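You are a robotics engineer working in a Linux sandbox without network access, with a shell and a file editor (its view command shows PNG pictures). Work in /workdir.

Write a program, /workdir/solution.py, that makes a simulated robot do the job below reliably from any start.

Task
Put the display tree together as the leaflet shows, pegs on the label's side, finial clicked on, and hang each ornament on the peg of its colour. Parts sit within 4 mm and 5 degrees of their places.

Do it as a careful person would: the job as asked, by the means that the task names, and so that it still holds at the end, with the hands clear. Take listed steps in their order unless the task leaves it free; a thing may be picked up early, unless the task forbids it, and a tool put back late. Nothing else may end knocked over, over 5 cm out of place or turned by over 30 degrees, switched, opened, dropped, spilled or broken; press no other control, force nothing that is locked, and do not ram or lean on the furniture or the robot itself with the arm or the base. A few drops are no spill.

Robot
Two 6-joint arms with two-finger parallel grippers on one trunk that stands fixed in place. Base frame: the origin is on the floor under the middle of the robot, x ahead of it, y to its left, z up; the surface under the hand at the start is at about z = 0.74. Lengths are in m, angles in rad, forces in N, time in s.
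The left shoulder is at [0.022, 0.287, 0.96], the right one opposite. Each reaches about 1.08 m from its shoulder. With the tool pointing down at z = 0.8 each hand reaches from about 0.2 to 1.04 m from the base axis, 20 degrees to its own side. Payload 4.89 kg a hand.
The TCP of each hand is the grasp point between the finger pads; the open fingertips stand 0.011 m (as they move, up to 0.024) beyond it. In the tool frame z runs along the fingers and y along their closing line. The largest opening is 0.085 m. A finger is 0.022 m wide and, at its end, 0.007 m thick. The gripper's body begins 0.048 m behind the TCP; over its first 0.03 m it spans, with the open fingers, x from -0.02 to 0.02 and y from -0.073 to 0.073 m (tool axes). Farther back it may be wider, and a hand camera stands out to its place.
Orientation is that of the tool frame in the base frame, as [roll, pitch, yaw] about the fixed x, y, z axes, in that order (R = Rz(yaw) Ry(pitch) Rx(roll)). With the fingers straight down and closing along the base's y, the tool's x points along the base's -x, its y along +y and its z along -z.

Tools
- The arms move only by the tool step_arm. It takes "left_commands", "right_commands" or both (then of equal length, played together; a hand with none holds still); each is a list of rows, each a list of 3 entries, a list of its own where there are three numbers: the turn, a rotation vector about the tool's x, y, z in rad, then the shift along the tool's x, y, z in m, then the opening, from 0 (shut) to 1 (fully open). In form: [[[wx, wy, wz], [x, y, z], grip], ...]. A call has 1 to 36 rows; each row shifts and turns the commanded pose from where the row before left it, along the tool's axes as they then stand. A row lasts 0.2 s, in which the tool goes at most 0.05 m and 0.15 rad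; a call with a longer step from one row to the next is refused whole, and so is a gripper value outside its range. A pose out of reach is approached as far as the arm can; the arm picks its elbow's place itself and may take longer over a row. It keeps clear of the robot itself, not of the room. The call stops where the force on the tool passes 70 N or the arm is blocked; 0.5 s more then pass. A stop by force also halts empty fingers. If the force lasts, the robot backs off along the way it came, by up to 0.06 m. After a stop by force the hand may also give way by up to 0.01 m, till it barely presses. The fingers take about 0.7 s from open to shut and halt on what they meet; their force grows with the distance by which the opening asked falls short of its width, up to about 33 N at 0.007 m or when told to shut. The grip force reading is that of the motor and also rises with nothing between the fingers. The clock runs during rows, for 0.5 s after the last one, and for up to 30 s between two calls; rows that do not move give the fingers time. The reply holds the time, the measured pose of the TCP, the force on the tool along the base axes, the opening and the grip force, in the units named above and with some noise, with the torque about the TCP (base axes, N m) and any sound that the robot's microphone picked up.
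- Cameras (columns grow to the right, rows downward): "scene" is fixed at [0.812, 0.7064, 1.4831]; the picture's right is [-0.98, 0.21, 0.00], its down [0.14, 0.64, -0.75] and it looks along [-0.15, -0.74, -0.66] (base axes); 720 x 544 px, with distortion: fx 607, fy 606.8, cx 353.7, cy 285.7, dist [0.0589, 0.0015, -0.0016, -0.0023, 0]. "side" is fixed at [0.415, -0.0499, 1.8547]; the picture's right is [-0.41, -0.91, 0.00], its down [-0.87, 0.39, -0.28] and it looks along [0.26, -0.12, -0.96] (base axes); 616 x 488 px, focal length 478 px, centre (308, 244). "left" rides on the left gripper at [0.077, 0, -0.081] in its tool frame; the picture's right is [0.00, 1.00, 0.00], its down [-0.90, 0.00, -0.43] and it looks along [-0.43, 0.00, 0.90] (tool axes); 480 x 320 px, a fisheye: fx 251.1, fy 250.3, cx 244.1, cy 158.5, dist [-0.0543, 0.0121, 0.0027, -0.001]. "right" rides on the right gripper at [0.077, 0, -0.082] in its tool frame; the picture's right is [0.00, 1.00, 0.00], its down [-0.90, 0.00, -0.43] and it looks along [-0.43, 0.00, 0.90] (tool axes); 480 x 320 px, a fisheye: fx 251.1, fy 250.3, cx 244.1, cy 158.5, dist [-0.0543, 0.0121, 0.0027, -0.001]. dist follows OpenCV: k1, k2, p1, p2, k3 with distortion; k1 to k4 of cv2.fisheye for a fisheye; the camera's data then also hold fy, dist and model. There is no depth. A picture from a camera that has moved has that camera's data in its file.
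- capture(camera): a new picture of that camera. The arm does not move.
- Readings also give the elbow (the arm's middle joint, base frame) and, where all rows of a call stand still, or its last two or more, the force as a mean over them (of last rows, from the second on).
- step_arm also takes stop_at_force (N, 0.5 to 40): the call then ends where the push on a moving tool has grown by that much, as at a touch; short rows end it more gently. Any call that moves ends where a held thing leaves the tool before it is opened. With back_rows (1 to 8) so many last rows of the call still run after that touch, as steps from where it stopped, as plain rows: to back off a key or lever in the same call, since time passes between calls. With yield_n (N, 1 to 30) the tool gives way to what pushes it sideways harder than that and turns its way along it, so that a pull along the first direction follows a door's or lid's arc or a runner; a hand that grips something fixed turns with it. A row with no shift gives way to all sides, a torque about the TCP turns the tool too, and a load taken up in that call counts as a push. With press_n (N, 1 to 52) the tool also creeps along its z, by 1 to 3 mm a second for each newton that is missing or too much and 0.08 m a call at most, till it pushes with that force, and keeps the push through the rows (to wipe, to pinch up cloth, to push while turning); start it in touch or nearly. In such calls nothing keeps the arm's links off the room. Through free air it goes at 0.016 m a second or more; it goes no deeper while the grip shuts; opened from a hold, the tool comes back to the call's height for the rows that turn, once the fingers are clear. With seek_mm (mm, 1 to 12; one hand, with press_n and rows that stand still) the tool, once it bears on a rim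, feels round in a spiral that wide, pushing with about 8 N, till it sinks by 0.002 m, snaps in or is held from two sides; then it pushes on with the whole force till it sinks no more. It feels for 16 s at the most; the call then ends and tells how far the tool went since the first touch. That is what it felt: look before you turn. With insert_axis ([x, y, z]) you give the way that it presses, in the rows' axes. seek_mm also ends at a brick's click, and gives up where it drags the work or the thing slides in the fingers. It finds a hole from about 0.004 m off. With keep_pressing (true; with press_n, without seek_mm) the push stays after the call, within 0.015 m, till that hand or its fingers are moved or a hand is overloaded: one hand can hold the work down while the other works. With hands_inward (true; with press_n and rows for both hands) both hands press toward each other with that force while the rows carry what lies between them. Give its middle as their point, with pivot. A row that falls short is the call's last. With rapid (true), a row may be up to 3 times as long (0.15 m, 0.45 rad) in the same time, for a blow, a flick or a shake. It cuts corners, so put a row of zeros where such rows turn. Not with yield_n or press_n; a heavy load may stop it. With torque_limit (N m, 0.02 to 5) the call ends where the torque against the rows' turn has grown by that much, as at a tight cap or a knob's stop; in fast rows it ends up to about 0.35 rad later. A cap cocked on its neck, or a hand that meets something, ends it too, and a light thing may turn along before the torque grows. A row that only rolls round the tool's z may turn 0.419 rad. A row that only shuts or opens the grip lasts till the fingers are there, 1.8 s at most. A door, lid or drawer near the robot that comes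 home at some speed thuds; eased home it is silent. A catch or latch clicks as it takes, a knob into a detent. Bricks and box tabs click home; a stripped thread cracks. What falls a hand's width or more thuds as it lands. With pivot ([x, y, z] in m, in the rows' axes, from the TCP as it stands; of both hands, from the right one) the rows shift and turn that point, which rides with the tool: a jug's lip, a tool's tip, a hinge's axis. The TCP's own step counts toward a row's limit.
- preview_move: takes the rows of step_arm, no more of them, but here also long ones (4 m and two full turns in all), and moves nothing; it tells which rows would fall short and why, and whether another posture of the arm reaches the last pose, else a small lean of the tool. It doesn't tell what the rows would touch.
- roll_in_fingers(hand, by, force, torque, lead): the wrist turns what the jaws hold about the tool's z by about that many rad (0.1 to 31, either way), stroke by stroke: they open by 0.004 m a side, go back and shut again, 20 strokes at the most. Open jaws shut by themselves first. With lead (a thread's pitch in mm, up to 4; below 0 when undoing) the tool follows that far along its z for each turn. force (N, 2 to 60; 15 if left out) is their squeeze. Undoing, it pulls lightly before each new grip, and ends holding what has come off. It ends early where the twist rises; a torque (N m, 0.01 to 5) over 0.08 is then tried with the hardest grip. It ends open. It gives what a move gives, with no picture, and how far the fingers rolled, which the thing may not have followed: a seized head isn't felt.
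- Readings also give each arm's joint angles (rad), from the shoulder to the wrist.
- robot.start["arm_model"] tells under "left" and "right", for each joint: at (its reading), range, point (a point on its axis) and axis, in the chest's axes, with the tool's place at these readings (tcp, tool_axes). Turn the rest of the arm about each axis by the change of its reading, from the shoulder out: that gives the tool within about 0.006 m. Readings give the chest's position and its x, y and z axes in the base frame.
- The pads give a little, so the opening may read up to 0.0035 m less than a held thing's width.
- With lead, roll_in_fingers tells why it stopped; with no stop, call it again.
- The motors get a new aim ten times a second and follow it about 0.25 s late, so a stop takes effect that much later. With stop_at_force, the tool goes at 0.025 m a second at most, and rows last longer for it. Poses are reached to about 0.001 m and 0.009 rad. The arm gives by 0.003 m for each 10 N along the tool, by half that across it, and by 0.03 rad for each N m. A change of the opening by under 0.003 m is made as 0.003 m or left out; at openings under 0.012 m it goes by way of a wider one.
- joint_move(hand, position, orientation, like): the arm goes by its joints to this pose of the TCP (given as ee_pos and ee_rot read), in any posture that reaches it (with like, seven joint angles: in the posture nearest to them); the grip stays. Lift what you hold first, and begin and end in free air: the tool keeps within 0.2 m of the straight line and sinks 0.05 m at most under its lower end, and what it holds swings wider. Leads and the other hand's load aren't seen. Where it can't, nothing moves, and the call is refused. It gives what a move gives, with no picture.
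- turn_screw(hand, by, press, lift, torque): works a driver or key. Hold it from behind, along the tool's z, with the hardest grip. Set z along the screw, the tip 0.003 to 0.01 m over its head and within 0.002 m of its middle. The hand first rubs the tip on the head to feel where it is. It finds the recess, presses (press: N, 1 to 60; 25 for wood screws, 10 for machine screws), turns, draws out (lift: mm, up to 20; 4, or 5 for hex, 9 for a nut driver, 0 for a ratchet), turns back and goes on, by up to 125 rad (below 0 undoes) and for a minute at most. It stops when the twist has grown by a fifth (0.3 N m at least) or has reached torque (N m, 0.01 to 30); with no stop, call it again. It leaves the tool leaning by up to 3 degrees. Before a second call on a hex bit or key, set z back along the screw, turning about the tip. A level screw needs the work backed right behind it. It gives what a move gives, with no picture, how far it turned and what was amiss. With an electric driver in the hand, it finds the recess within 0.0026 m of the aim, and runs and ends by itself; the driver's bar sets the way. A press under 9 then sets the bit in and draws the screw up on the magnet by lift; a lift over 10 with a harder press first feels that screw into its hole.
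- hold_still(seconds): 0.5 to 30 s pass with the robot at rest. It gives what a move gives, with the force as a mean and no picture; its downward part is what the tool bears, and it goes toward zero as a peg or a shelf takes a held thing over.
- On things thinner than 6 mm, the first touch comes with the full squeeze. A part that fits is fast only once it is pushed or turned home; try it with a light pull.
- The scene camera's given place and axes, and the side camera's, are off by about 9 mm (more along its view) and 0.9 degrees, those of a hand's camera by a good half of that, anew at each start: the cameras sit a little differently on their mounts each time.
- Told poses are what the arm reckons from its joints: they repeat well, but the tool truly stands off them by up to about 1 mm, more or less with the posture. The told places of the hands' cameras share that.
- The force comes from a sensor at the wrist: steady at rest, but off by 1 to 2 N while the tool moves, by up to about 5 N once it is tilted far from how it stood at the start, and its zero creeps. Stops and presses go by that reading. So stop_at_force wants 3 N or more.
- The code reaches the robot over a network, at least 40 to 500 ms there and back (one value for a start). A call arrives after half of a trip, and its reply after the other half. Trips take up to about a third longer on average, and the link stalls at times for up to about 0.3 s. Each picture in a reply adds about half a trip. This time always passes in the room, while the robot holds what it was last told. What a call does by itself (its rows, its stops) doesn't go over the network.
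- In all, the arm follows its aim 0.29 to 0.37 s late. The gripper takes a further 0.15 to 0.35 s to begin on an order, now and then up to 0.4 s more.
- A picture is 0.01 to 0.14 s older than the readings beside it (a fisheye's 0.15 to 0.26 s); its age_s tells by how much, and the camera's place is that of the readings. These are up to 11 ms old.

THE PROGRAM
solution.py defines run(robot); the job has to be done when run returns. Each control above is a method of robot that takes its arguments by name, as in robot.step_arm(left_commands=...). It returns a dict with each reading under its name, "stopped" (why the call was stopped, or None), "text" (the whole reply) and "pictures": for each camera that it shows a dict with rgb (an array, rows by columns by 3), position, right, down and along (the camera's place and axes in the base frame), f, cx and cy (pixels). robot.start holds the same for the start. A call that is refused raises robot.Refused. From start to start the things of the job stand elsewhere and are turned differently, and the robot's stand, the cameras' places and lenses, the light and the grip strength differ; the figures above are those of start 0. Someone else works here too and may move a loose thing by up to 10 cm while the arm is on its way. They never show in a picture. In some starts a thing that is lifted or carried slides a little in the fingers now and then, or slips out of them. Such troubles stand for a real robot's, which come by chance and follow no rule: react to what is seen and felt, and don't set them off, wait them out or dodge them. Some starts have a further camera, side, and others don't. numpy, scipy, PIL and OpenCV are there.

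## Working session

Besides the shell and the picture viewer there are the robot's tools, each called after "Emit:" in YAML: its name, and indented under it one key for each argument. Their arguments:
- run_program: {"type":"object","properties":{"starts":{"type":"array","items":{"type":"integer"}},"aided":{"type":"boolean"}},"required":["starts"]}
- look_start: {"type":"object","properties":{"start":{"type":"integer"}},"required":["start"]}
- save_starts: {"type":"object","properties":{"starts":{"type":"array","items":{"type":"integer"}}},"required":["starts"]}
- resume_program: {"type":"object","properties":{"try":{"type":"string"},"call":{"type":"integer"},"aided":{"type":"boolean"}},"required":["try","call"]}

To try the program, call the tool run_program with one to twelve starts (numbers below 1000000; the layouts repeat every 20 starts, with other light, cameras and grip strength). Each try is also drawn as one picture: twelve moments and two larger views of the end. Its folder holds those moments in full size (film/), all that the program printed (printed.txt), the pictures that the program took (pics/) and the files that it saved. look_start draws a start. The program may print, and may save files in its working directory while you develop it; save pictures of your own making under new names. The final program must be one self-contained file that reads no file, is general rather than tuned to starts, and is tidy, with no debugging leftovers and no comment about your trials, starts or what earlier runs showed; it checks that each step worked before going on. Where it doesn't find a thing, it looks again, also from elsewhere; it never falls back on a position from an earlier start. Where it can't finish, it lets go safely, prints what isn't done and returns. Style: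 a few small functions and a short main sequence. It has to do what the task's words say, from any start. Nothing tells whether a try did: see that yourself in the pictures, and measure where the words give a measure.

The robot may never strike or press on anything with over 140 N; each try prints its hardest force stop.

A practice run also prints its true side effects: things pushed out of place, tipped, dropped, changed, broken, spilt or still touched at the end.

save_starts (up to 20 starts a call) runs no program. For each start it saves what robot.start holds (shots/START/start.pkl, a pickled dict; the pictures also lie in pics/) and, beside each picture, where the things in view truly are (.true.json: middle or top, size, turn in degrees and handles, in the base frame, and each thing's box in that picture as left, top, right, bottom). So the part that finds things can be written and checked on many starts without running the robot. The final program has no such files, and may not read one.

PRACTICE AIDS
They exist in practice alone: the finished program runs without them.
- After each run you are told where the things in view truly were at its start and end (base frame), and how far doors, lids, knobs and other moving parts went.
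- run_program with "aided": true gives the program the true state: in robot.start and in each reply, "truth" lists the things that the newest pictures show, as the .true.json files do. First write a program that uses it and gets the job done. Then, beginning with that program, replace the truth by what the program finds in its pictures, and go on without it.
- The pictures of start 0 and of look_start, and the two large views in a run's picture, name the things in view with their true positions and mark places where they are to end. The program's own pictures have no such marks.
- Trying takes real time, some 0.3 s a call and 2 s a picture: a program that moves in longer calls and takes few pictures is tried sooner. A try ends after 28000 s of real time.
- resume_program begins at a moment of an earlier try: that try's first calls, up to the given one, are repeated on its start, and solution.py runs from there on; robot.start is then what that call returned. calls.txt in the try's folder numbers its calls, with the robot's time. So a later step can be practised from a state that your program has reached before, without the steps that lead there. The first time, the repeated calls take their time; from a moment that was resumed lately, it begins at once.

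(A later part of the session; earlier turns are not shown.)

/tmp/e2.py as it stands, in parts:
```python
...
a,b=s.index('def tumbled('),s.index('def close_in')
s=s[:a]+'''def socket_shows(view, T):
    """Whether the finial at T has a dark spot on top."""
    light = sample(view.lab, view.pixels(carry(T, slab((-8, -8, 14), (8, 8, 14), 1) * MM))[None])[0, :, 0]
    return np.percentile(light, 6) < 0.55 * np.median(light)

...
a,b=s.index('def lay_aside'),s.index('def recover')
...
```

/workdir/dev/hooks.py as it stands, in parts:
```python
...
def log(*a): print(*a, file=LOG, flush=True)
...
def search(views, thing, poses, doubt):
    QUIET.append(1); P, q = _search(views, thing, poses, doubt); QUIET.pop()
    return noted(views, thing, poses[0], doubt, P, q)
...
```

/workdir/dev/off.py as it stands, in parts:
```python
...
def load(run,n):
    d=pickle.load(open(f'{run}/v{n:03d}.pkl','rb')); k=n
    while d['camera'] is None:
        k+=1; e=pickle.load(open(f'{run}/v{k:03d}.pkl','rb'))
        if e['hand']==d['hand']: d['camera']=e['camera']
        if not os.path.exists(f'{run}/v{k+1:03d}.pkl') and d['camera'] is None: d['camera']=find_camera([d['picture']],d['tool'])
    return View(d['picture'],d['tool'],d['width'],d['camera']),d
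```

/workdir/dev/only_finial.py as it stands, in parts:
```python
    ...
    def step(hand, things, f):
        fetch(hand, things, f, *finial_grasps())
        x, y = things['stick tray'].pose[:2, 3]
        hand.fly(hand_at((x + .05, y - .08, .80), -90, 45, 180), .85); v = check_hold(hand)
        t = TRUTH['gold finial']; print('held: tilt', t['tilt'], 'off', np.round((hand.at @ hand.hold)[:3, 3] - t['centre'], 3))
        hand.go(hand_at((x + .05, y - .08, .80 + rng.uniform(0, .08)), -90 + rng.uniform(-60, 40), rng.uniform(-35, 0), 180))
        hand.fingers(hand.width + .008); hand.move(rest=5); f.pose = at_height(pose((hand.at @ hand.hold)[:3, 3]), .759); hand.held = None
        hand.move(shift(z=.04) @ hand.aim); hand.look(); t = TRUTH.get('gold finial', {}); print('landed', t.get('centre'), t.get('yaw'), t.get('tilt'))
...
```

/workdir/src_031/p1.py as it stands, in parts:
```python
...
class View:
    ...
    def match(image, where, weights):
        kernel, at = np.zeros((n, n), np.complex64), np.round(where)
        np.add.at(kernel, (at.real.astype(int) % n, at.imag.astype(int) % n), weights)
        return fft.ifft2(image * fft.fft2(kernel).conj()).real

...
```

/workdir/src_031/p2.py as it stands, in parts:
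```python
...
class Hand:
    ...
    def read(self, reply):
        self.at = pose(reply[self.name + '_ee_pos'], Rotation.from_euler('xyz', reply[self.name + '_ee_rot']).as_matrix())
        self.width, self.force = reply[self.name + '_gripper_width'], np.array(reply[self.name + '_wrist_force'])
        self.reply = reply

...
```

Emit:
run_program:
  starts: [104,105,106,107,108,109,110,111,112,113,114,115]
  aided: true

```text
start 104: the program ran to its end; ended at 966 s after 389 calls; force stops 0; side effects: none; picture: runs/032_start104/film.png
truly, at the start (base frame, m): tree foot middle [0.868, -0.103, 0.755], turned -91.0 degrees; stepped mast middle [0.804, 0.197, 0.755], turned -89.0 degrees; red ornament middle [0.653, -0.443, 0.749], turned -87.0 degrees; orange ornament middle [0.756, -0.512, 0.749], turned 178.0 degrees; yellow ornament middle [0.649, -0.362, 0.749], turned -83.0 degrees; green ornament middle [0.736, -0.286, 0.749], turned 40.0 degrees; long peg arm middle [0.721, 0.168, 0.753], turned -89.0 degrees; blue ornament middle [0.645, -0.283, 0.749], turned -88.0 degrees; purple ornament middle [0.657, -0.522, 0.749], turned -83.0 degrees; pink ornament middle [0.844, -0.47, 0.748], turned 120.0 degrees; short peg arm middle [0.647, 0.167, 0.753], turned -89.0 degrees; gold finial middle [0.758, -0.044, 0.756], turned 166.0 degrees; stick tray middle [0.724, 0.168, 0.744], turned -89.0 degrees; ornament tray middle [0.703, -0.4, 0.744], turned -87.0 degrees
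truly, at the end (base frame, m): tree foot middle [0.775, -0.094, 0.755], turned -3.0 degrees; stepped mast middle [0.775, -0.094, 0.86], turned 177.0 degrees; red ornament middle [0.645, -0.114, 0.834], turned 5.0 degrees; orange ornament middle [0.731, -0.118, 0.834], turned -3.0 degrees; yellow ornament middle [0.817, -0.125, 0.834], turned -3.0 degrees; green ornament middle [0.902, -0.13, 0.834], turned -3.0 degrees; long peg arm middle [0.774, -0.11, 0.861], turned -3.0 degrees; blue ornament middle [0.687, -0.118, 0.923], turned -14.0 degrees; purple ornament middle [0.774, -0.122, 0.923], turned 0.0 degrees; pink ornament middle [0.86, -0.126, 0.923], turned -2.0 degrees; short peg arm middle [0.774, -0.11, 0.951], turned -3.0 degrees; gold finial middle [0.775, -0.095, 0.975], turned 167.0 degrees
The tree is done.

start 105: the program ran to its end; ended at 1124 s after 457 calls; force stops 0; side effects: none; picture: runs/032_start105/film.png
truly, at the start (base frame, m): tree foot middle [0.935, -0.055, 0.755], turned -97.0 degrees; stepped mast middle [0.805, 0.188, 0.755], turned -89.0 degrees; red ornament middle [0.663, -0.415, 0.749], turned -90.0 degrees; orange ornament middle [0.752, -0.343, 0.749], turned 66.0 degrees; yellow ornament middle [0.663, -0.334, 0.749], turned -86.0 degrees; green ornament middle [0.858, -0.457, 0.744], turned -168.0 degrees; long peg arm middle [0.722, 0.159, 0.753], turned -89.0 degrees; blue ornament middle [0.663, -0.255, 0.749], turned -91.0 degrees; purple ornament middle [0.663, -0.494, 0.749], turned -86.0 degrees; pink ornament middle [0.852, -0.278, 0.748], turned 118.0 degrees; short peg arm middle [0.648, 0.158, 0.753], turned -89.0 degrees; gold finial middle [0.775, -0.124, 0.756], turned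 -179.0 degrees; stick tray middle [0.726, 0.159, 0.744], turned -89.0 degrees; ornament tray middle [0.715, -0.375, 0.744], turned -90.0 degrees; yellow fabric paint middle [0.71, 0.4, 0.779], turned -60.0 degrees; pink fabric paint middle [0.71, 0.465, 0.779], turned -75.0 degrees
truly, at the end (base frame, m): tree foot middle [0.771, -0.102, 0.755], turned 0.0 degrees; stepped mast middle [0.771, -0.103, 0.86], turned -90.0 degrees; red ornament middle [0.642, -0.13, 0.833], turned 12.0 degrees; orange ornament middle [0.728, -0.129, 0.834], turned 0.0 degrees; yellow ornament middle [0.814, -0.13, 0.834], turned 6.0 degrees; green ornament middle [0.9, -0.128, 0.834], turned 0.0 degrees; long peg arm middle [0.771, -0.118, 0.861], turned 0.0 degrees; blue ornament middle [0.685, -0.132, 0.923], turned -11.0 degrees; purple ornament middle [0.765, -0.149, 0.774], turned -98.0 degrees; pink ornament middle [0.857, -0.13, 0.923], turned 1.0 degrees; short peg arm middle [0.771, -0.118, 0.951], turned 0.0 degrees; gold finial middle [0.771, -0.103, 0.975], turned 167.0 degrees
Trying again: the right hand did not get through
Trying again: the purple is out of reach
Trying again: the purple is out of reach
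Trying again: the purple is out of reach
Trying again: the purple is out of reach
Trying again: the purple is out of reach
Trying again: the purple is out of reach
Trying again: the purple is out of reach
Trying again: the purple is out of reach
Trying again: the purple is out of reach
Trying again: the purple is out of reach
Trying again: the purple is out of reach
Not on the tree: purple

start 106: the program ran to its end; ended at 928 s after 376 calls; force stops 0; side effects: none; picture: runs/032_start106/film.png
truly, at the start (base frame, m): tree foot middle [0.915, -0.1, 0.755], turned -90.0 degrees; stepped mast middle [0.85, 0.204, 0.755], turned -90.0 degrees; red ornament middle [0.722, -0.424, 0.749], turned -87.0 degrees; orange ornament middle [0.844, -0.41, 0.749], turned 101.0 degrees; yellow ornament middle [0.718, -0.344, 0.749], turned -83.0 degrees; green ornament middle [0.909, -0.279, 0.744], turned -32.0 degrees; long peg arm middle [0.766, 0.175, 0.753], turned -90.0 degrees; blue ornament middle [0.714, -0.265, 0.749], turned -88.0 degrees; purple ornament middle [0.726, -0.504, 0.749], turned -83.0 degrees; pink ornament middle [0.819, -0.504, 0.749], turned 65.0 degrees; short peg arm middle [0.692, 0.175, 0.753], turned -90.0 degrees; gold finial middle [0.811, -0.189, 0.756], turned 65.0 degrees; ornament tray middle [0.772, -0.382, 0.744], turned -87.0 degrees; stick tray middle [0.77, 0.175, 0.744], turned -90.0 degrees
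truly, at the end (base frame, m): tree foot middle [0.777, -0.079, 0.755], turned -2.0 degrees; stepped mast middle [0.776, -0.079, 0.86], turned -92.0 degrees; red ornament middle [0.646, -0.102, 0.834], turned 8.0 degrees; orange ornament middle [0.732, -0.105, 0.834], turned 5.0 degrees; yellow ornament middle [0.818, -0.107, 0.834], turned 7.0 degrees; green ornament middle [0.904, -0.109, 0.834], turned -2.0 degrees; long peg arm middle [0.776, -0.094, 0.861], turned -2.0 degrees; blue ornament middle [0.69, -0.105, 0.923], turned 4.0 degrees; purple ornament middle [0.776, -0.104, 0.923], turned 1.0 degrees; pink ornament middle [0.861, -0.108, 0.923], turned 0.0 degrees; short peg arm middle [0.776, -0.094, 0.951], turned -2.0 degrees; gold finial middle [0.776, -0.079, 0.975], turned -136.0 degrees
Trying again: the finial is no longer there
The tree is done.

start 107: the program ran to its end; ended at 906 s after 349 calls; force stops 0; side effects: none; picture: runs/032_start107/film.png
truly, at the start (base frame, m): tree foot middle [0.817, -0.075, 0.755], turned 0.0 degrees; stepped mast middle [0.7, 0.204, 0.755], turned -90.0 degrees; red ornament middle [0.555, -0.438, 0.749], turned -88.0 degrees; orange ornament middle [0.766, -0.26, 0.744], turned -106.0 degrees; yellow ornament middle [0.552, -0.358, 0.749], turned -84.0 degrees; green ornament middle [0.766, -0.384, 0.744], turned -45.0 degrees; long peg arm middle [0.616, 0.175, 0.753], turned -90.0 degrees; blue ornament middle [0.549, -0.278, 0.749], turned -89.0 degrees; purple ornament middle [0.558, -0.517, 0.749], turned -84.0 degrees; pink ornament middle [0.66, -0.359, 0.749], turned -4.0 degrees; short peg arm middle [0.542, 0.175, 0.753], turned -90.0 degrees; gold finial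 middle [0.667, -0.03, 0.756], turned 120.0 degrees; ornament tray middle [0.606, -0.396, 0.744], turned -88.0 degrees; stick tray middle [0.62, 0.175, 0.744], turned -90.0 degrees; yellow fabric paint middle [0.61, 0.4, 0.779], turned -60.0 degrees; leaflet middle [0.987, -0.394, 0.873], turned -81.0 degrees
truly, at the end (base frame, m): tree foot middle [0.668, -0.078, 0.755], turned 0.0 degrees; stepped mast middle [0.668, -0.079, 0.86], turned -180.0 degrees; red ornament middle [0.539, -0.107, 0.833], turned 8.0 degrees; orange ornament middle [0.625, -0.107, 0.834], turned 0.0 degrees; yellow ornament middle [0.711, -0.106, 0.834], turned 0.0 degrees; green ornament middle [0.797, -0.106, 0.834], turned 0.0 degrees; long peg arm middle [0.668, -0.094, 0.861], turned 0.0 degrees; blue ornament middle [0.582, -0.108, 0.923], turned -12.0 degrees; purple ornament middle [0.668, -0.106, 0.923], turned 1.0 degrees; pink ornament middle [0.754, -0.106, 0.923], turned 3.0 degrees; short peg arm middle [0.668, -0.094, 0.951], turned 0.0 degrees; gold finial middle [0.668, -0.079, 0.975], turned 119.0 degrees; fabric paint caddy middle [0.525, 0.47, 0.753], turned -90.0 degrees; yellow fabric paint middle [0.61, 0.4, 0.779], turned -60.0 degrees; pink fabric paint middle [0.61, 0.465, 0.779], turned -75.0 degrees; orange fabric paint middle [0.61, 0.53, 0.779], turned -90.0 degrees
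The tree is done.

start 108: the program ran to its end; ended at 783 s after 314 calls; force stops 0; side effects: none; picture: runs/032_start108/film.png
truly, at the start (base frame, m): tree foot middle [0.784, -0.123, 0.755], turned 2.0 degrees; stepped mast middle [0.669, 0.167, 0.755], turned -90.0 degrees; red ornament middle [0.56, -0.43, 0.749], turned -96.0 degrees; orange ornament middle [0.641, -0.468, 0.749], turned 91.0 degrees; yellow ornament middle [0.568, -0.35, 0.749], turned -92.0 degrees; green ornament middle [0.668, -0.321, 0.749], turned -98.0 degrees; long peg arm middle [0.585, 0.139, 0.753], turned -90.0 degrees; blue ornament middle [0.576, -0.271, 0.749], turned -97.0 degrees; purple ornament middle [0.552, -0.509, 0.749], turned -92.0 degrees; pink ornament middle [0.744, -0.471, 0.748], turned 114.0 degrees; short peg arm middle [0.511, 0.139, 0.753], turned -90.0 degrees; gold finial middle [0.668, 0.009, 0.761], turned 90.0 degrees; stick tray middle [0.588, 0.139, 0.744], turned -90.0 degrees; ornament tray middle [0.616, -0.396, 0.744], turned -96.0 degrees
truly, at the end (base frame, m): tree foot middle [0.784, -0.123, 0.755], turned 2.0 degrees; stepped mast middle [0.784, -0.123, 0.86], turned -178.0 degrees; red ornament middle [0.656, -0.154, 0.833], turned 17.0 degrees; orange ornament middle [0.742, -0.153, 0.833], turned 2.0 degrees; yellow ornament middle [0.828, -0.149, 0.834], turned 5.0 degrees; green ornament middle [0.914, -0.146, 0.834], turned 3.0 degrees; long peg arm middle [0.784, -0.139, 0.861], turned 2.0 degrees; blue ornament middle [0.699, -0.154, 0.923], turned 6.0 degrees; purple ornament middle [0.785, -0.152, 0.923], turned -1.0 degrees; pink ornament middle [0.871, -0.147, 0.923], turned 0.0 degrees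; short peg arm middle [0.784, -0.139, 0.951], turned 2.0 degrees; gold finial middle [0.784, -0.124, 0.975], turned 90.0 degrees; fabric paint caddy middle [0.525, 0.47, 0.753], turned -90.0 degrees; yellow fabric paint middle [0.61, 0.4, 0.779], turned -60.0 degrees; pink fabric paint middle [0.61, 0.465, 0.779], turned -75.0 degrees; orange fabric paint middle [0.61, 0.53, 0.779], turned -90.0 degrees
The tree is done.

start 109: the program ran to its end; ended at 914 s after 362 calls; force stops 0; side effects: none; picture: runs/032_start109/film.png
truly, at the start (base frame, m): tree foot middle [0.764, -0.154, 0.755], turned -90.0 degrees; stepped mast middle [0.68, 0.147, 0.755], turned -88.0 degrees; red ornament middle [0.565, -0.476, 0.749], turned -87.0 degrees; orange ornament middle [0.685, -0.426, 0.749], turned -106.0 degrees; yellow ornament middle [0.56, -0.395, 0.749], turned -83.0 degrees; green ornament middle [0.655, -0.351, 0.749], turned -89.0 degrees; long peg arm middle [0.598, 0.116, 0.753], turned -88.0 degrees; blue ornament middle [0.556, -0.316, 0.749], turned -88.0 degrees; purple ornament middle [0.57, -0.555, 0.749], turned -83.0 degrees; pink ornament middle [0.701, -0.528, 0.749], turned -149.0 degrees; short peg arm middle [0.524, 0.113, 0.753], turned -88.0 degrees; gold finial middle [0.767, -0.02, 0.756], turned -70.0 degrees; ornament tray middle [0.615, -0.433, 0.744], turned -87.0 degrees; stick tray middle [0.601, 0.116, 0.744], turned -88.0 degrees; yellow fabric paint middle [0.61, 0.35, 0.779], turned -60.0 degrees; pink fabric paint middle [0.61, 0.415, 0.779], turned -75.0 degrees
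truly, at the end (base frame, m): tree foot middle [0.675, -0.139, 0.755], turned 0.0 degrees; stepped mast middle [0.675, -0.141, 0.86], turned -180.0 degrees; red ornament middle [0.546, -0.17, 0.833], turned 7.0 degrees; orange ornament middle [0.632, -0.168, 0.833], turned -8.0 degrees; yellow ornament middle [0.718, -0.168, 0.833], turned 4.0 degrees; green ornament middle [0.804, -0.168, 0.833], turned 6.0 degrees; long peg arm middle [0.675, -0.157, 0.861], turned 0.0 degrees; blue ornament middle [0.589, -0.171, 0.924], turned 9.0 degrees; purple ornament middle [0.675, -0.17, 0.923], turned 7.0 degrees; pink ornament middle [0.761, -0.172, 0.923], turned 3.0 degrees; short peg arm middle [0.675, -0.159, 0.951], turned 0.0 degrees; gold finial middle [0.675, -0.144, 0.975], turned -69.0 degrees; fabric paint caddy middle [0.525, 0.42, 0.753], turned -90.0 degrees; pink fabric paint middle [0.61, 0.415, 0.779], turned -75.0 degrees; orange fabric paint middle [0.61, 0.48, 0.779], turned -90.0 degrees; yellow fabric paint middle [0.61, 0.35, 0.779], turned -60.0 degrees
The tree is done.

start 110: the program ran to its end; ended at 881 s after 345 calls; force stops 0; side effects: none; picture: runs/032_start110/film.png
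truly, at the start (base frame, m): tree foot middle [0.823, -0.149, 0.755], turned -89.0 degrees; stepped mast middle [0.717, 0.149, 0.755], turned -89.0 degrees; red ornament middle [0.569, -0.474, 0.749], turned -90.0 degrees; orange ornament middle [0.671, -0.372, 0.749], turned -127.0 degrees; yellow ornament middle [0.569, -0.394, 0.749], turned -86.0 degrees; green ornament middle [0.797, -0.496, 0.744], turned 149.0 degrees; long peg arm middle [0.635, 0.119, 0.753], turned -89.0 degrees; blue ornament middle [0.57, -0.315, 0.749], turned -91.0 degrees; purple ornament middle [0.569, -0.554, 0.749], turned -87.0 degrees; pink ornament middle [0.652, -0.528, 0.749], turned -2.0 degrees; short peg arm middle [0.561, 0.117, 0.753], turned -89.0 degrees; gold finial middle [0.825, -0.011, 0.756], turned -38.0 degrees; stick tray middle [0.638, 0.119, 0.744], turned -89.0 degrees; ornament tray middle [0.622, -0.435, 0.744], turned -90.0 degrees; yellow fabric paint middle [0.66, 0.35, 0.779], turned -60.0 degrees; pink fabric paint middle [0.66, 0.415, 0.779], turned -75.0 degrees
truly, at the end (base frame, m): tree foot middle [0.747, -0.129, 0.755], turned 1.0 degrees; stepped mast middle [0.747, -0.13, 0.86], turned -179.0 degrees; red ornament middle [0.618, -0.159, 0.834], turned 11.0 degrees; orange ornament middle [0.704, -0.158, 0.834], turned 2.0 degrees; yellow ornament middle [0.79, -0.156, 0.834], turned 1.0 degrees; green ornament middle [0.876, -0.153, 0.834], turned 4.0 degrees; long peg arm middle [0.747, -0.145, 0.861], turned 1.0 degrees; blue ornament middle [0.662, -0.159, 0.923], turned 5.0 degrees; purple ornament middle [0.748, -0.156, 0.923], turned 6.0 degrees; pink ornament middle [0.833, -0.155, 0.923], turned -3.0 degrees; short peg arm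 middle [0.747, -0.145, 0.951], turned 1.0 degrees; gold finial middle [0.747, -0.13, 0.975], turned -38.0 degrees; fabric paint caddy middle [0.575, 0.42, 0.753], turned -90.0 degrees
The tree is done.

start 111: the program ran to its end; ended at 813 s after 329 calls; force stops 0; side effects: none; picture: runs/032_start111/film.png
truly, at the start (base frame, m): tree foot middle [0.788, -0.038, 0.755], turned 3.0 degrees; stepped mast middle [0.732, 0.238, 0.755], turned -89.0 degrees; red ornament middle [0.624, -0.389, 0.749], turned -75.0 degrees; orange ornament middle [0.703, -0.313, 0.749], turned -167.0 degrees; yellow ornament middle [0.603, -0.311, 0.749], turned -71.0 degrees; green ornament middle [0.721, -0.208, 0.75], turned -58.0 degrees; long peg arm middle [0.649, 0.209, 0.753], turned -89.0 degrees; blue ornament middle [0.583, -0.234, 0.749], turned -76.0 degrees; purple ornament middle [0.644, -0.465, 0.749], turned -71.0 degrees; pink ornament middle [0.739, -0.449, 0.749], turned -62.0 degrees; short peg arm middle [0.575, 0.207, 0.753], turned -89.0 degrees; gold finial middle [0.723, 0.066, 0.761], turned -17.0 degrees; stick tray middle [0.652, 0.209, 0.744], turned -89.0 degrees; ornament tray middle [0.664, -0.336, 0.744], turned -75.0 degrees; yellow fabric paint middle [0.66, 0.45, 0.779], turned -60.0 degrees
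truly, at the end (base frame, m): tree foot middle [0.742, -0.05, 0.755], turned 3.0 degrees; stepped mast middle [0.742, -0.05, 0.86], turned -177.0 degrees; red ornament middle [0.614, -0.084, 0.834], turned 12.0 degrees; orange ornament middle [0.7, -0.08, 0.834], turned 11.0 degrees; yellow ornament middle [0.786, -0.075, 0.834], turned 3.0 degrees; green ornament middle [0.872, -0.071, 0.834], turned 3.0 degrees; long peg arm middle [0.742, -0.065, 0.861], turned 3.0 degrees; blue ornament middle [0.657, -0.083, 0.923], turned -5.0 degrees; purple ornament middle [0.743, -0.075, 0.923], turned 3.0 degrees; pink ornament middle [0.829, -0.071, 0.923], turned 3.0 degrees; short peg arm middle [0.742, -0.066, 0.951], turned 3.0 degrees; gold finial middle [0.742, -0.05, 0.975], turned -17.0 degrees; fabric paint caddy middle [0.575, 0.52, 0.753], turned -90.0 degrees
The tree is done.

start 112: the program ran to its end; ended at 1076 s after 370 calls; force stops 0; side effects: none; picture: runs/032_start112/film.png
truly, at the start (base frame, m): tree foot middle [0.733, -0.077, 0.755], turned 179.0 degrees; stepped mast middle [0.661, 0.232, 0.755], turned -94.0 degrees; red ornament middle [0.492, -0.382, 0.749], turned -96.0 degrees; orange ornament middle [0.593, -0.352, 0.749], turned -99.0 degrees; yellow ornament middle [0.5, -0.301, 0.749], turned -92.0 degrees; green ornament middle [0.618, -0.253, 0.749], turned 143.0 degrees; long peg arm middle [0.576, 0.209, 0.753], turned -93.0 degrees; blue ornament middle [0.508, -0.223, 0.749], turned -97.0 degrees; purple ornament middle [0.485, -0.461, 0.749], turned -92.0 degrees; pink ornament middle [0.709, -0.406, 0.744], turned -163.0 degrees; short peg arm middle [0.502, 0.213, 0.753], turned -93.0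 degrees; gold finial middle [0.716, -0.186, 0.756], turned -90.0 degrees; ornament tray middle [0.548, -0.347, 0.744], turned -96.0 degrees; stick tray middle [0.58, 0.209, 0.744], turned -93.0 degrees; yellow fabric paint middle [0.56, 0.45, 0.779], turned -60.0 degrees
truly, at the end (base frame, m): tree foot middle [0.658, -0.052, 0.755], turned -4.0 degrees; stepped mast middle [0.659, -0.052, 0.86], turned -94.0 degrees; red ornament middle [0.528, -0.072, 0.833], turned 7.0 degrees; orange ornament middle [0.613, -0.078, 0.833], turned -3.0 degrees; yellow ornament middle [0.699, -0.083, 0.834], turned -2.0 degrees; green ornament middle [0.785, -0.087, 0.834], turned -4.0 degrees; long peg arm middle [0.657, -0.068, 0.861], turned -4.0 degrees; blue ornament middle [0.571, -0.075, 0.923], turned 1.0 degrees; purple ornament middle [0.657, -0.079, 0.923], turned -2.0 degrees; pink ornament middle [0.742, -0.085, 0.924], turned 8.0 degrees; short peg arm middle [0.657, -0.068, 0.951], turned -4.0 degrees; gold finial middle [0.658, -0.052, 0.975], turned -90.0 degrees; yellow fabric paint middle [0.56, 0.45, 0.779], turned -60.0 degrees; fabric paint caddy middle [0.475, 0.52, 0.753], turned -90.0 degrees; pink fabric paint middle [0.56, 0.515, 0.779], turned -75.0 degrees; ornament tray middle [0.549, -0.347, 0.744], turned -96.0 degrees
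Trying again: the blue is no longer there
The tree is done.

start 113: the program ran to its end; ended at 874 s after 348 calls; force stops 0; side effects: none; picture: runs/032_start113/film.png
truly, at the start (base frame, m): tree foot middle [0.823, -0.094, 0.755], turned -8.0 degrees; stepped mast middle [0.785, 0.199, 0.755], turned -88.0 degrees; red ornament middle [0.67, -0.449, 0.749], turned -90.0 degrees; orange ornament middle [0.782, -0.412, 0.749], turned 14.0 degrees; yellow ornament middle [0.67, -0.369, 0.749], turned -86.0 degrees; green ornament middle [0.808, -0.316, 0.75], turned -123.0 degrees; long peg arm middle [0.703, 0.167, 0.753], turned -87.0 degrees; blue ornament middle [0.67, -0.29, 0.749], turned -91.0 degrees; purple ornament middle [0.67, -0.529, 0.749], turned -86.0 degrees; pink ornament middle [0.791, -0.502, 0.749], turned -99.0 degrees; short peg arm middle [0.629, 0.163, 0.753], turned -87.0 degrees; gold finial middle [0.859, 0.015, 0.756], turned 89.0 degrees; ornament tray middle [0.722, -0.409, 0.744], turned -90.0 degrees; stick tray middle [0.707, 0.167, 0.744], turned -87.0 degrees
truly, at the end (base frame, m): tree foot middle [0.716, -0.088, 0.755], turned 2.0 degrees; stepped mast middle [0.716, -0.088, 0.86], turned -178.0 degrees; red ornament middle [0.588, -0.121, 0.834], turned 9.0 degrees; orange ornament middle [0.674, -0.117, 0.834], turned 11.0 degrees; yellow ornament middle [0.76, -0.111, 0.834], turned 15.0 degrees; green ornament middle [0.846, -0.109, 0.834], turned 1.0 degrees; long peg arm middle [0.716, -0.104, 0.861], turned 2.0 degrees; blue ornament middle [0.63, -0.121, 0.923], turned -9.0 degrees; purple ornament middle [0.717, -0.116, 0.923], turned 6.0 degrees; pink ornament middle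 [0.803, -0.11, 0.923], turned 3.0 degrees; short peg arm middle [0.716, -0.104, 0.951], turned 2.0 degrees; gold finial middle [0.716, -0.089, 0.975], turned -1.0 degrees
The tree is done.

start 114: the program ran to its end; ended at 986 s after 394 calls; force stops 0; side effects: none; picture: runs/032_start114/film.png
truly, at the start (base frame, m): tree foot middle [0.735, -0.054, 0.755], turned 178.0 degrees; stepped mast middle [0.7, 0.254, 0.755], turned -90.0 degrees; red ornament middle [0.563, -0.365, 0.749], turned -90.0 degrees; orange ornament middle [0.667, -0.459, 0.75], turned -151.0 degrees; yellow ornament middle [0.563, -0.284, 0.749], turned -86.0 degrees; green ornament middle [0.688, -0.198, 0.75], turned -79.0 degrees; long peg arm middle [0.616, 0.225, 0.753], turned -90.0 degrees; blue ornament middle [0.563, -0.205, 0.749], turned -91.0 degrees; purple ornament middle [0.563, -0.444, 0.749], turned -86.0 degrees; pink ornament middle [0.758, -0.31, 0.744], turned 1.0 degrees; short peg arm middle [0.542, 0.225, 0.753], turned -90.0 degrees; gold finial middle [0.772, 0.067, 0.756], turned 133.0 degrees; ornament tray middle [0.615, -0.325, 0.744], turned -90.0 degrees; stick tray middle [0.62, 0.225, 0.744], turned -90.0 degrees; yellow fabric paint middle [0.61, 0.45, 0.779], turned -60.0 degrees
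truly, at the end (base frame, m): tree foot middle [0.674, -0.029, 0.755], turned 1.0 degrees; stepped mast middle [0.674, -0.029, 0.86], turned -89.0 degrees; red ornament middle [0.546, -0.059, 0.834], turned 7.0 degrees; orange ornament middle [0.632, -0.058, 0.834], turned 6.0 degrees; yellow ornament middle [0.718, -0.058, 0.834], turned 12.0 degrees; green ornament middle [0.804, -0.053, 0.833], turned -2.0 degrees; long peg arm middle [0.674, -0.045, 0.861], turned 1.0 degrees; blue ornament middle [0.589, -0.057, 0.923], turned 1.0 degrees; purple ornament middle [0.675, -0.057, 0.923], turned 3.0 degrees; pink ornament middle [0.761, -0.056, 0.923], turned 5.0 degrees; short peg arm middle [0.674, -0.045, 0.951], turned 1.0 degrees; gold finial middle [0.674, -0.029, 0.975], turned 134.0 degrees; fabric paint caddy middle [0.525, 0.52, 0.753], turned -90.0 degrees; yellow fabric paint middle [0.61, 0.45, 0.779], turned -60.0 degrees; pink fabric paint middle [0.61, 0.515, 0.779], turned -75.0 degrees
The tree is done.

start 115: the program ran to its end; ended at 860 s after 342 calls; force stops 0; side effects: none; picture: runs/032_start115/film.png
truly, at the start (base frame, m): tree foot middle [0.824, -0.05, 0.755], turned -90.0 degrees; stepped mast middle [0.75, 0.254, 0.755], turned -90.0 degrees; red ornament middle [0.582, -0.382, 0.749], turned -95.0 degrees; orange ornament middle [0.704, -0.355, 0.749], turned 126.0 degrees; yellow ornament middle [0.59, -0.302, 0.749], turned -91.0 degrees; green ornament middle [0.699, -0.249, 0.749], turned -139.0 degrees; long peg arm middle [0.666, 0.225, 0.753], turned -90.0 degrees; blue ornament middle [0.597, -0.223, 0.749], turned -96.0 degrees; purple ornament middle [0.575, -0.461, 0.749],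 turned -92.0 degrees; pink ornament middle [0.7, -0.455, 0.749], turned 75.0 degrees; short peg arm middle [0.592, 0.225, 0.753], turned -90.0 degrees; gold finial middle [0.725, 0.047, 0.756], turned 9.0 degrees; stick tray middle [0.67, 0.225, 0.744], turned -90.0 degrees; ornament tray middle [0.638, -0.347, 0.744], turned -95.0 degrees; yellow fabric paint middle [0.66, 0.45, 0.779], turned -60.0 degrees; pink fabric paint middle [0.66, 0.515, 0.779], turned -75.0 degrees
truly, at the end (base frame, m): tree foot middle [0.756, -0.032, 0.755], turned 0.0 degrees; stepped mast middle [0.757, -0.033, 0.86], turned 180.0 degrees; red ornament middle [0.628, -0.059, 0.834], turned 5.0 degrees; orange ornament middle [0.714, -0.06, 0.834], turned 2.0 degrees; yellow ornament middle [0.8, -0.06, 0.834], turned -8.0 degrees; green ornament middle [0.886, -0.06, 0.834], turned 7.0 degrees; long peg arm middle [0.757, -0.048, 0.861], turned 0.0 degrees; blue ornament middle [0.671, -0.06, 0.923], turned 2.0 degrees; purple ornament middle [0.757, -0.061, 0.923], turned 7.0 degrees; pink ornament middle [0.843, -0.059, 0.923], turned -2.0 degrees; short peg arm middle [0.757, -0.048, 0.951], turned 0.0 degrees; gold finial middle [0.757, -0.033, 0.975], turned 10.0 degrees; fabric paint caddy middle [0.575, 0.52, 0.753], turned -90.0 degrees
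The tree is done.
```

```bash
cd /workdir; python3 dev/verdict.py 032; grep -B7 -A12 "did not get" runs/032_start105/log.txt | cut -c1-200 | sed 's/stopped in row.*/STOP/'
```

```text
032_start104 OK  mast 0.0mm y0 t0 | long 0.6mm y0 t0 | short 0.6mm y0 t1 | finial 1.0mm y0 t0 [29, 28, 26, 26, 27, 28, 28] thuds 0 slips 0
032_start105 BAD mast 1.0mm y0 t0 | long 0.5mm y0 t0 | short 0.5mm y0 t1 | finial 1.0mm y0 t0 [26, 28, 27, 28, 28, 47, 30] thuds 0 slips 1
032_start106 OK  mast 1.0mm y0 t0 | long 0.7mm y0 t0 | short 0.7mm y0 t2 | finial 1.0mm y0 t0 [25, 26, 27, 27, 26, 25, 29] thuds 0 slips 0
032_start107 OK  mast 1.0mm y0 t0 | long 0.5mm y0 t0 | short 0.5mm y0 t2 | finial 1.0mm y0 t0 [27, 27, 28, 28, 27, 27, 30] thuds 0 slips 0
032_start108 OK  mast 0.0mm y0 t0 | long 0.7mm y0 t0 | short 0.7mm y0 t2 | finial 1.0mm y0 t0 [27, 27, 28, 26, 27, 29, 28] thuds 0 slips 0
032_start109 BAD mast 2.0mm y0 t1 | long 2.5mm y0 t2 | short 4.5mm y0 t1 | finial 5.0mm y0 t1 [28, 28, 28, 31, 32, 31, 32] thuds 0 slips 0
032_start110 OK  mast 1.0mm y0 t0 | long 0.6mm y0 t0 | short 0.6mm y0 t2 | finial 1.0mm y0 t0 [26, 27, 28, 27, 27, 27, 28] thuds 0 slips 0
032_start111 OK  mast 0.0mm y0 t0 | long 0.9mm y0 t0 | short 1.0mm y0 t2 | finial 0.0mm y0 t0 [27, 27, 27, 27, 25, 25, 28] thuds 0 slips 0
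032_start112 OK  mast 1.0mm y0 t0 | long 0.5mm y0 t0 | short 0.5mm y0 t1 | finial 0.0mm y0 t0 [26, 28, 29, 29, 27, 27, 29] thuds 0 slips 0
032_start113 OK  mast 0.0mm y0 t0 | long 0.7mm y0 t0 | short 0.7mm y0 t2 | finial 1.0mm y0 t0 [25, 24, 27, 28, 25, 28, 29] thuds 0 slips 0
032_start114 OK  mast 0.0mm y0 t0 | long 0.6mm y0 t0 | short 0.6mm y0 t2 | finial 0.0mm y0 t0 [26, 29, 28, 27, 28, 28, 26] thuds 0 slips 0
032_start115 OK  mast 1.4mm y0 t0 | long 1.1mm y0 t0 | short 1.1mm y0 t2 | finial 1.4mm y0 t0 [27, 27, 27, 26, 26, 28, 27] thuds 0 slips 0
  770 r [665.1 -489.9 780.6|33.3 23.7 -179.5] off (0.8 2.4 0.6|-0.1 -0.2 0.0) F [-1.2, 0.8, -0.3] w 58.4 roll 137
      fit v79 purple [651.5 -495.7 752.4|2.8 -0.0 0.7] moved (-0.8 -0.5 0.1|-0.0 0.2 -0.2) q 0.73 TRUE [0.663, -0.494, 0.749] yaw -86.0 tilt 0 z [0.745, 0.754]
  772 r [662.8 -487.9 767.4|33.3 23.2 -179.5] off (0.2 -0.6 -1.1|-0.2 0.4 -0.2) F [-1.5, 1.2, 1.8] w 58.4 roll 136
  775 r [663.9 -488.3 768.9|33.2 23.3 -179.8] off  F [0.7, 1.2, 5.6] w 48.1 roll 137
  776 r [662.3 -488.4 806.1|33.3 23.4 -179.3] off (-0.2 -0.8 3.1|0.5 -0.1 -0.1) F [-1.5, 0.3, -0.8] w 48.1 roll 136
  778 r [664.7 -487.9 808.7|33.1 23.2 -179.9] off (0.9 0.1 -0.2|-0.1 0.1 0.1) F [-1.4, 0.6, -1.8] w 48.1 roll 137
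  786 r [763.7 -191.1 939.1|130.1 -50.1 136.1] off (0.0 -0.1 -0.7|-0.0 -0.6 0.1) F [0.2, -5.7, 1.5] w 24.8 roll 63 STOP
!! the right hand did not get through
  787 r [763.9 -191.2 939.0|130.3 -50.2 135.9] off  F [-0.1, -5.3, 0.9] w 0.0 roll 63
  790 r [763.9 -191.3 939.0|130.3 -50.2 135.9] off  F [0.5, -5.5, 1.2] w 45.1 roll 63
  792 r [758.2 -217.3 983.1|130.3 -50.2 135.9] off (0.2 -0.2 -0.2|-0.0 0.2 0.0) F [1.1, -4.8, 1.1] w 45.1 roll 57
  797 r [770.8 -176.3 1050.6|180.0 0.0 -179.8] off (-0.5 0.1 -0.6|0.2 0.0 0.0) F [-1.1, -0.6, 0.6] w 85.3 roll 9
      spot v80 purple [775.3 -151.4 752.0|170.0 0.0 0.0] s 0.42
      fit v80 purple [775.0 -150.3 752.1|168.6 -0.0 -0.0] moved (0.5 -1.0 0.1|-0.0 -0.0 -1.4) q 0.71 TRUE [0.765, -0.149, 0.774] yaw -98.0 tilt 180 z [0.77, 0.779]
      spot v80 finial [806.6 37.6 759.0|0.0 0.0 0.0] s 0.60
      fit v80 finial [807.2 37.8 758.8|0.0 -0.0 0.0] moved (0.7 0.1 -0.2|0.0 -0.0 0.0) q 0.98 TRUE [0.809, 0.037, 0.761] yaw -179.0 tilt 0 z [0.745, 0.776]
      spot v80 blue [651.4 -256.8 752.0|0.0 0.0 0.0] s 0.61
      fit v80 blue [650.5 -256.5 752.5|-0.3 0.0 -0.0] moved (-0.9 0.3 0.5|-0.0 0.0 -0.3) q 0.88 TRUE [0.663, -0.255, 0.749] yaw -91.0 tilt 0 z [0.745, 0.754]
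!! the purple is out of reach
  799 r [770.8 -176.3 1050.6|180.0 0.0 -179.8] off  F [-1.1, -0.4, 0.7] w 85.3 roll 9
```

```bash
cd /workdir; cat > dev/t_lean.py <<'E'
import glob,pickle,sys,re
import numpy as np
for d in sorted(sum((glob.glob('runs/%s*'%p) for p in sys.argv[1:]),[])):
    s=open(d+'/log.txt').read(); step={}; cur=''
    for l in s.split('\n'):
        if l.startswith('=='): cur=l[3:].replace('hang ','').replace('mount_arm','m').replace('square_arm','sq').replace(' arm','').replace('look_over','lo')
        m=re.search(r' v(\d+) ',l)
        if m: step[int(m[1])]=cur
    out=[];last=None
    for f in sorted(glob.glob(d+'/v*.pkl')):
        t=pickle.load(open(f,'rb'))['truth']; n=int(f[-7:-4])
        if 'stepped mast' in t and 'tree foot' in t and t['stepped mast']['centre'][2]>0.85:
            e=np.round((np.array(t['stepped mast']['centre'])-t['tree foot']['centre'])[:2]*1e3).astype(int)
            k=int(np.hypot(*e)>1.5)
            if k!=last: out.append('v%d %s (%d,%d)'%(n,step.get(n,''),*e))
            last=k
    print(d[5:],' > '.join(out[1:]))
E
python3 dev/t_lean.py 032 031 030 024 023 | cut -c1-250; awk '/== click_finial/{f=1} /== look_over/{f=0} f' runs/032_start109/log.txt | tail -16| cut -c1-170 | sed 's/stopped in row.*/STOP/'
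```

```text
023_start25 v17 move_foot foot (0,0)
023_start30 v34  (2,1) > v57  (0,0)
023_start31 v30  (3,0) > v51  (0,-1)
023_start32 v17 move_foot foot (0,1) > v37  (3,0) > v58  (0,0)
023_start33 v37  (2,0) > v58  (0,0)
023_start34 v40  (3,0) > v64  (0,0)
023_start35 v17 move_foot foot (1,1)
023_start36 
023_start37 v30  (3,0) > v51  (0,0)
023_start38 v13 move_foot foot (0,0) > v30  (2,0) > v51  (0,0)
023_start39 
024_start25 v59  (-2,-1) > v67 m short (0,-1)
024_start36 v13 move_foot foot (0,0) > v34  (3,0) > v55  (0,0)
024_start39 v17 move_foot foot (0,0) > v34  (3,0) > v55  (0,0)
024_start40 v34  (2,0) > v55  (0,0)
024_start41 v30  (3,0) > v51  (0,0)
024_start42 v17 move_foot foot (0,1) > v37  (3,0) > v58  (0,0)
024_start48 v30  (2,0) > v51  (0,0)
024_start50 v17 move_foot foot (0,0) > v40  (2,0) > v61  (-1,0)
024_start53 v37  (3,0) > v58  (0,0)
024_start54 v47  (2,0) > v64  (0,0)
024_start56 v30  (2,0) > v51  (-1,0)
024_start59 v34  (2,0) > v57  (0,0)
030_start25 v17 move_foot foot (0,0) > v64  (2,0) > v78  (0,0)
030_start32 v37  (3,0) > v58  (0,0)
030_start56 v37  (2,0) > v51  (0,0)
031_start25 v40  (2,0) > v61  (0,0)
031_start44 v17 move_foot foot (0,0) > v34  (2,0) > v58  (0,-1)
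031_start50 
031_start56 v37  (2,0) > v51  (0,0)
032_start104 v37  (3,0) > v61  (0,0)
032_start105 v40  (3,0) > v61  (0,-1)
032_start106 v37  (3,0) > v58  (0,0)
032_start107 v34  (3,0) > v55  (0,0)
032_start108 v27  (2,0) > v48  (0,0)
032_start109 v17 move_foot foot (0,1) > v47 orange (2,0) > v55  (0,0) > v86  (0,-2)
032_start110 v17 move_foot foot (0,0) > v34  (3,0) > v55  (0,-1)
032_start111 v30  (2,0) > v51  (0,0)
032_start112 v17 move_foot foot (0,1) > v37  (3,0) > v58  (0,0)
032_start113 v17 move_foot foot (0,0) > v47 orange (2,0) > v55  (0,0)
032_start114 v17 move_foot foot (0,0) > v37  (2,0) > v61  (0,0)
032_start115 v34  (2,-1) > v55  (1,-1)
  857 l [684.5 6.5 813.4|-90.2 -45.1 -179.6] off (-0.1 -0.8 0.2|0.3 0.1 0.1) F [-0.2, 0.3, -0.2] w 27.7 roll 104
  860 l [675.1 -92.7 1010.6|-90.2 -45.1 -179.6] off (-0.3 -0.1 0.4|0.3 0.1 0.1) F [-0.1, -0.3, 0.3] w 27.7 roll 115
      fit v91 finial [675.2 -104.2 999.6|0.1 -0.3 0.0] moved (0.0 -0.0 -0.0|-0.0 -0.0 0.0) q 0.57 TRUE [0.676, -0.103, 0.998] yaw -69.0 tilt 0 z [0.983, 1.014]
      fit v91 finial [675.3 -104.2 999.6|0.1 -0.3 0.0] moved (0.1 -0.0 -0.0|-0.0 -0.0 0.0) q 0.60 TRUE [0.676, -0.103, 0.998] yaw -69.0 tilt 0 z [0.983, 1.014]
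      fit v91 short arm [674.9 -143.7 958.5|0.2 0.3 -0.1] moved (-0.1 0.4 0.8|0.2 0.0 -0.1) q 0.72 TRUE [0.675, -0.158, 0.951] yaw 0.0 tilt 1 z [0.942, 0.96]
  862 l [675.0 -131.8 1006.0|-90.2 -45.1 -179.6] off (-0.9 -0.1 0.4|0.3 0.1 0.1) F [-0.4, 0.2, 0.0] w 27.7 roll 119
  863 l [675.3 -131.6 1005.2|-90.2 -45.1 -179.6] off (-1.0 -0.4 0.1|0.3 0.1 0.1) F [-0.3, 0.2, 0.6] w 27.7 roll 119
  864 l [675.2 -133.2 1006.2|-90.2 -45.1 -179.6] off (0.8 -0.3 0.6|0.3 0.1 0.1) F [-0.5, 0.4, 0.0] w 27.7 roll 119
  865 l [675.3 -131.5 1006.1|-90.2 -45.1 -179.6] off (-0.4 -0.4 -0.6|0.3 0.1 0.1) F [-0.2, -0.7, 0.3] w 27.7 roll 119
  866 l [674.5 -132.4 1006.0|-90.2 -45.1 -179.6] off (0.1 0.4 0.1|0.3 0.1 0.1) F [-0.4, -0.5, 0.0] w 27.7 roll 119
  869 l [674.8 -132.1 988.9|-90.2 -45.1 -179.6] off (5.6 0.1 -5.7|0.3 0.1 0.1) F [-0.4, 0.1, 1.6] w 27.7 roll 119 STOP
  871 l [674.8 -132.1 988.9|-90.2 -45.1 -179.6] off  F [-0.1, 0.4, 0.5] w 43.9 roll 119
  873 l [674.2 -89.9 1031.2|-90.2 -45.1 -179.6] off (0.2 0.3 0.2|0.0 -0.0 -0.0) F [-0.5, -0.3, -0.1] w 43.9 roll 115
  876 l [671.2 -143.5 1026.7|-108.2 -0.3 180.0] off (0.6 0.8 -0.0|-0.0 0.3 -0.1) F [0.2, -0.1, 0.1] w 0.0 roll 105
  881 l [671.8 -143.7 1014.7|-108.2 -0.2 -179.8] off (0.6 0.2 -23.0|0.2 0.2 -0.1) F [0.2, 0.4, 2.4] w 0.0 roll 105 heard: snap STOP
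  882 l [672.0 -142.9 1046.0|-108.2 -0.1 179.7] off (-0.2 0.3 0.7|-0.3 0.1 -0.1) F [0.1, -0.2, -0.1] w 0.0 roll 105
```

```bash
cd /workdir; cat > /tmp/a.py <<'E'
import glob,re
import numpy as np
for d in sorted(glob.glob('runs/03[12]_*')):
    L=open(d+'/log.txt').read().split('\n'); step=''; foot=None; out={}
    for l in L:
        if l.startswith('=='): step=l[3:]
        m=re.match(r' +fit v\d+ (foot|short arm|long arm) \[(\S+) (\S+) (\S+)\|(\S+) (\S+) (\S+)\]',l)
        if m:
            p=np.array([float(m[k]) for k in range(2,8)])
            if m[1]=='foot': foot=p
            else:
                e=p-foot; out[step]='(%4.1f %4.1f|%4.1f %4.1f %4.1f)'%(e[0],e[1],*e[3:])
    print(d[5:],*[out.get(k,'-') for k in ('hang red','hang blue','click_finial finial','look_over short arm')])
E
python3 /tmp/a.py; cat dev/t_c.py | head -20; python3 - <<'E'
import pickle,cv2,numpy as np
p=pickle.load(open('/workdir/runs/032_start105/v080.pkl','rb'))
cv2.imwrite('/workdir/view/a.png',cv2.resize(p['picture']['rgb'][40:280,100:400,::-1],None,fx=2.5,fy=2.5,interpolation=cv2.INTER_CUBIC))
E
```

```text
031_start25 ( 0.8 -0.7| 0.2  0.5 -0.2) ( 0.4 -1.8|-0.1  0.2  0.7) ( 1.2 -2.0| 0.1  0.2  1.1) ( 0.9 -1.9| 0.0  0.3  0.1)
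031_start44 (-0.3  0.8|-0.1  0.0 -1.5) (-0.5 -0.2|-0.1 -0.1  1.7) (-2.2  0.3|-0.2  0.3  2.2) (-0.6  0.2|-0.1  0.0  0.2)
031_start50 ( 0.4 -1.2|-0.1  0.1 -0.5) (-0.3 -1.5| 0.0  0.0  0.0) (-1.2 -1.8| 0.0  0.3  0.3) (-0.4 -1.1|-0.2 -0.1 -0.2)
031_start56 ( 0.3 -0.2| 0.0  0.2 -0.7) ( 0.0 -1.4| 0.0  0.1  0.1) ( 0.3 -1.4|-0.1  0.2  0.4) (-0.1 -0.8|-0.3 -0.1  0.1)
032_start104 ( 0.0 -0.3|-0.2  0.1 -0.7) ( 0.2 -1.3|-0.4  0.0  0.0) ( 0.3 -2.2|-0.5  0.3  0.3) ( 0.2 -1.8|-0.4  0.0  0.0)
032_start105 (-0.2 -0.1| 0.1  0.0 -0.5) ( 0.1  0.2|-0.3 -0.0  0.3) ( 0.2  0.7|-0.3  0.1  0.6) ( 0.3  0.2|-0.3  0.1  0.0)
032_start106 (-0.4  0.6|-0.3 -0.1 -0.5) (-0.6 -0.7|-0.1 -0.1  0.3) (-1.1 -1.1|-0.1  0.0  0.9) (-0.4 -0.1|-0.2 -0.1  0.4)
032_start107 (-0.5 -0.4|-0.1 -0.1 -1.1) (-0.2 -1.0| 0.1  0.1  0.9) (-1.4 -1.3|-0.1  0.2  1.2) (-0.5 -0.5|-0.0 -0.1  0.4)
032_start108 (-0.3 -0.8|-0.2 -0.1 -1.0) ( 0.2 -1.5|-0.4  0.0 -0.1) (-0.2 -2.1|-0.5  0.5  0.3) (-0.2 -1.2|-0.3 -0.1  0.1)
032_start109 ( 0.1 -0.2| 0.0  0.2  0.0) ( 0.6 -4.2| 0.0  0.4 -0.1) ( 0.5 -3.8|-0.1  0.5  0.2) ( 0.9 -5.1|-0.1  0.3  0.1)
032_start110 ( 0.0  0.3|-0.1  0.2 -1.5) ( 0.5 -1.3|-0.4  0.0  0.4) ( 1.0 -0.8|-0.5  0.0  1.1) ( 0.8 -0.6|-0.3  0.1  0.2)
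032_start111 (-0.4 -0.1|-0.1  0.0 -0.8) (-0.8 -1.0|-0.2 -0.1  0.1) (-1.0 -1.7| 0.0  0.1  0.5) (-0.9 -0.7|-0.1 -0.2 -0.6)
032_start112 (-0.6 -1.2| 0.0 -0.1 -0.7) (-1.0 -1.9|-0.1 -0.2 -0.5) (-1.3 -2.3| 0.0  0.0 -0.2) (-0.8 -2.1| 0.0  0.0  0.0)
032_start113 (-0.2  0.5|-0.2 -0.1 -0.8) (-0.2 -0.4|-0.2 -0.2  1.2) (-1.0  0.5|-0.3  0.5  1.5) (-0.7  0.4|-0.3 -0.2  0.5)
032_start114 ( 0.4 -1.7| 0.1  0.3 -0.8) (-0.2 -3.2| 0.0  0.0  0.1) ( 0.1 -4.9|-0.1  0.3  0.4) ( 0.2 -3.0| 0.1  0.0 -0.1)
032_start115 ( 0.3 -0.7| 0.0  0.0 -1.0) ( 0.1 -1.3| 0.2  0.1  0.8) (-0.1 -1.4| 0.1  0.4  1.3) ( 0.1 -1.6| 0.0  0.0  0.2)
exec(open('/workdir/dev/off.py').read())
ims=[]; name=sys.argv[2]; k=float(sys.argv[3])
for a in sys.argv[4:]:
    r,n=a.split(':'); run=glob.glob('/workdir/runs/'+r+'*')[0]; v,d=load(run,int(n)); F=pickle.load(open(run+'/fits.pkl','rb'))
    T=[f[3] for f in F if f[0]<=int(n) and f[1]==name][-1]; x,y=v.pixels(T[:3,3])*k
    im=cv2.getRectSubPix(draw(v,[],k),(280,280),(float(x),float(y))); cv2.putText(im,a,(4,14),0,.5,(0,255,255)); ims.append(im)
mont(ims,int(sys.argv[1]))
```

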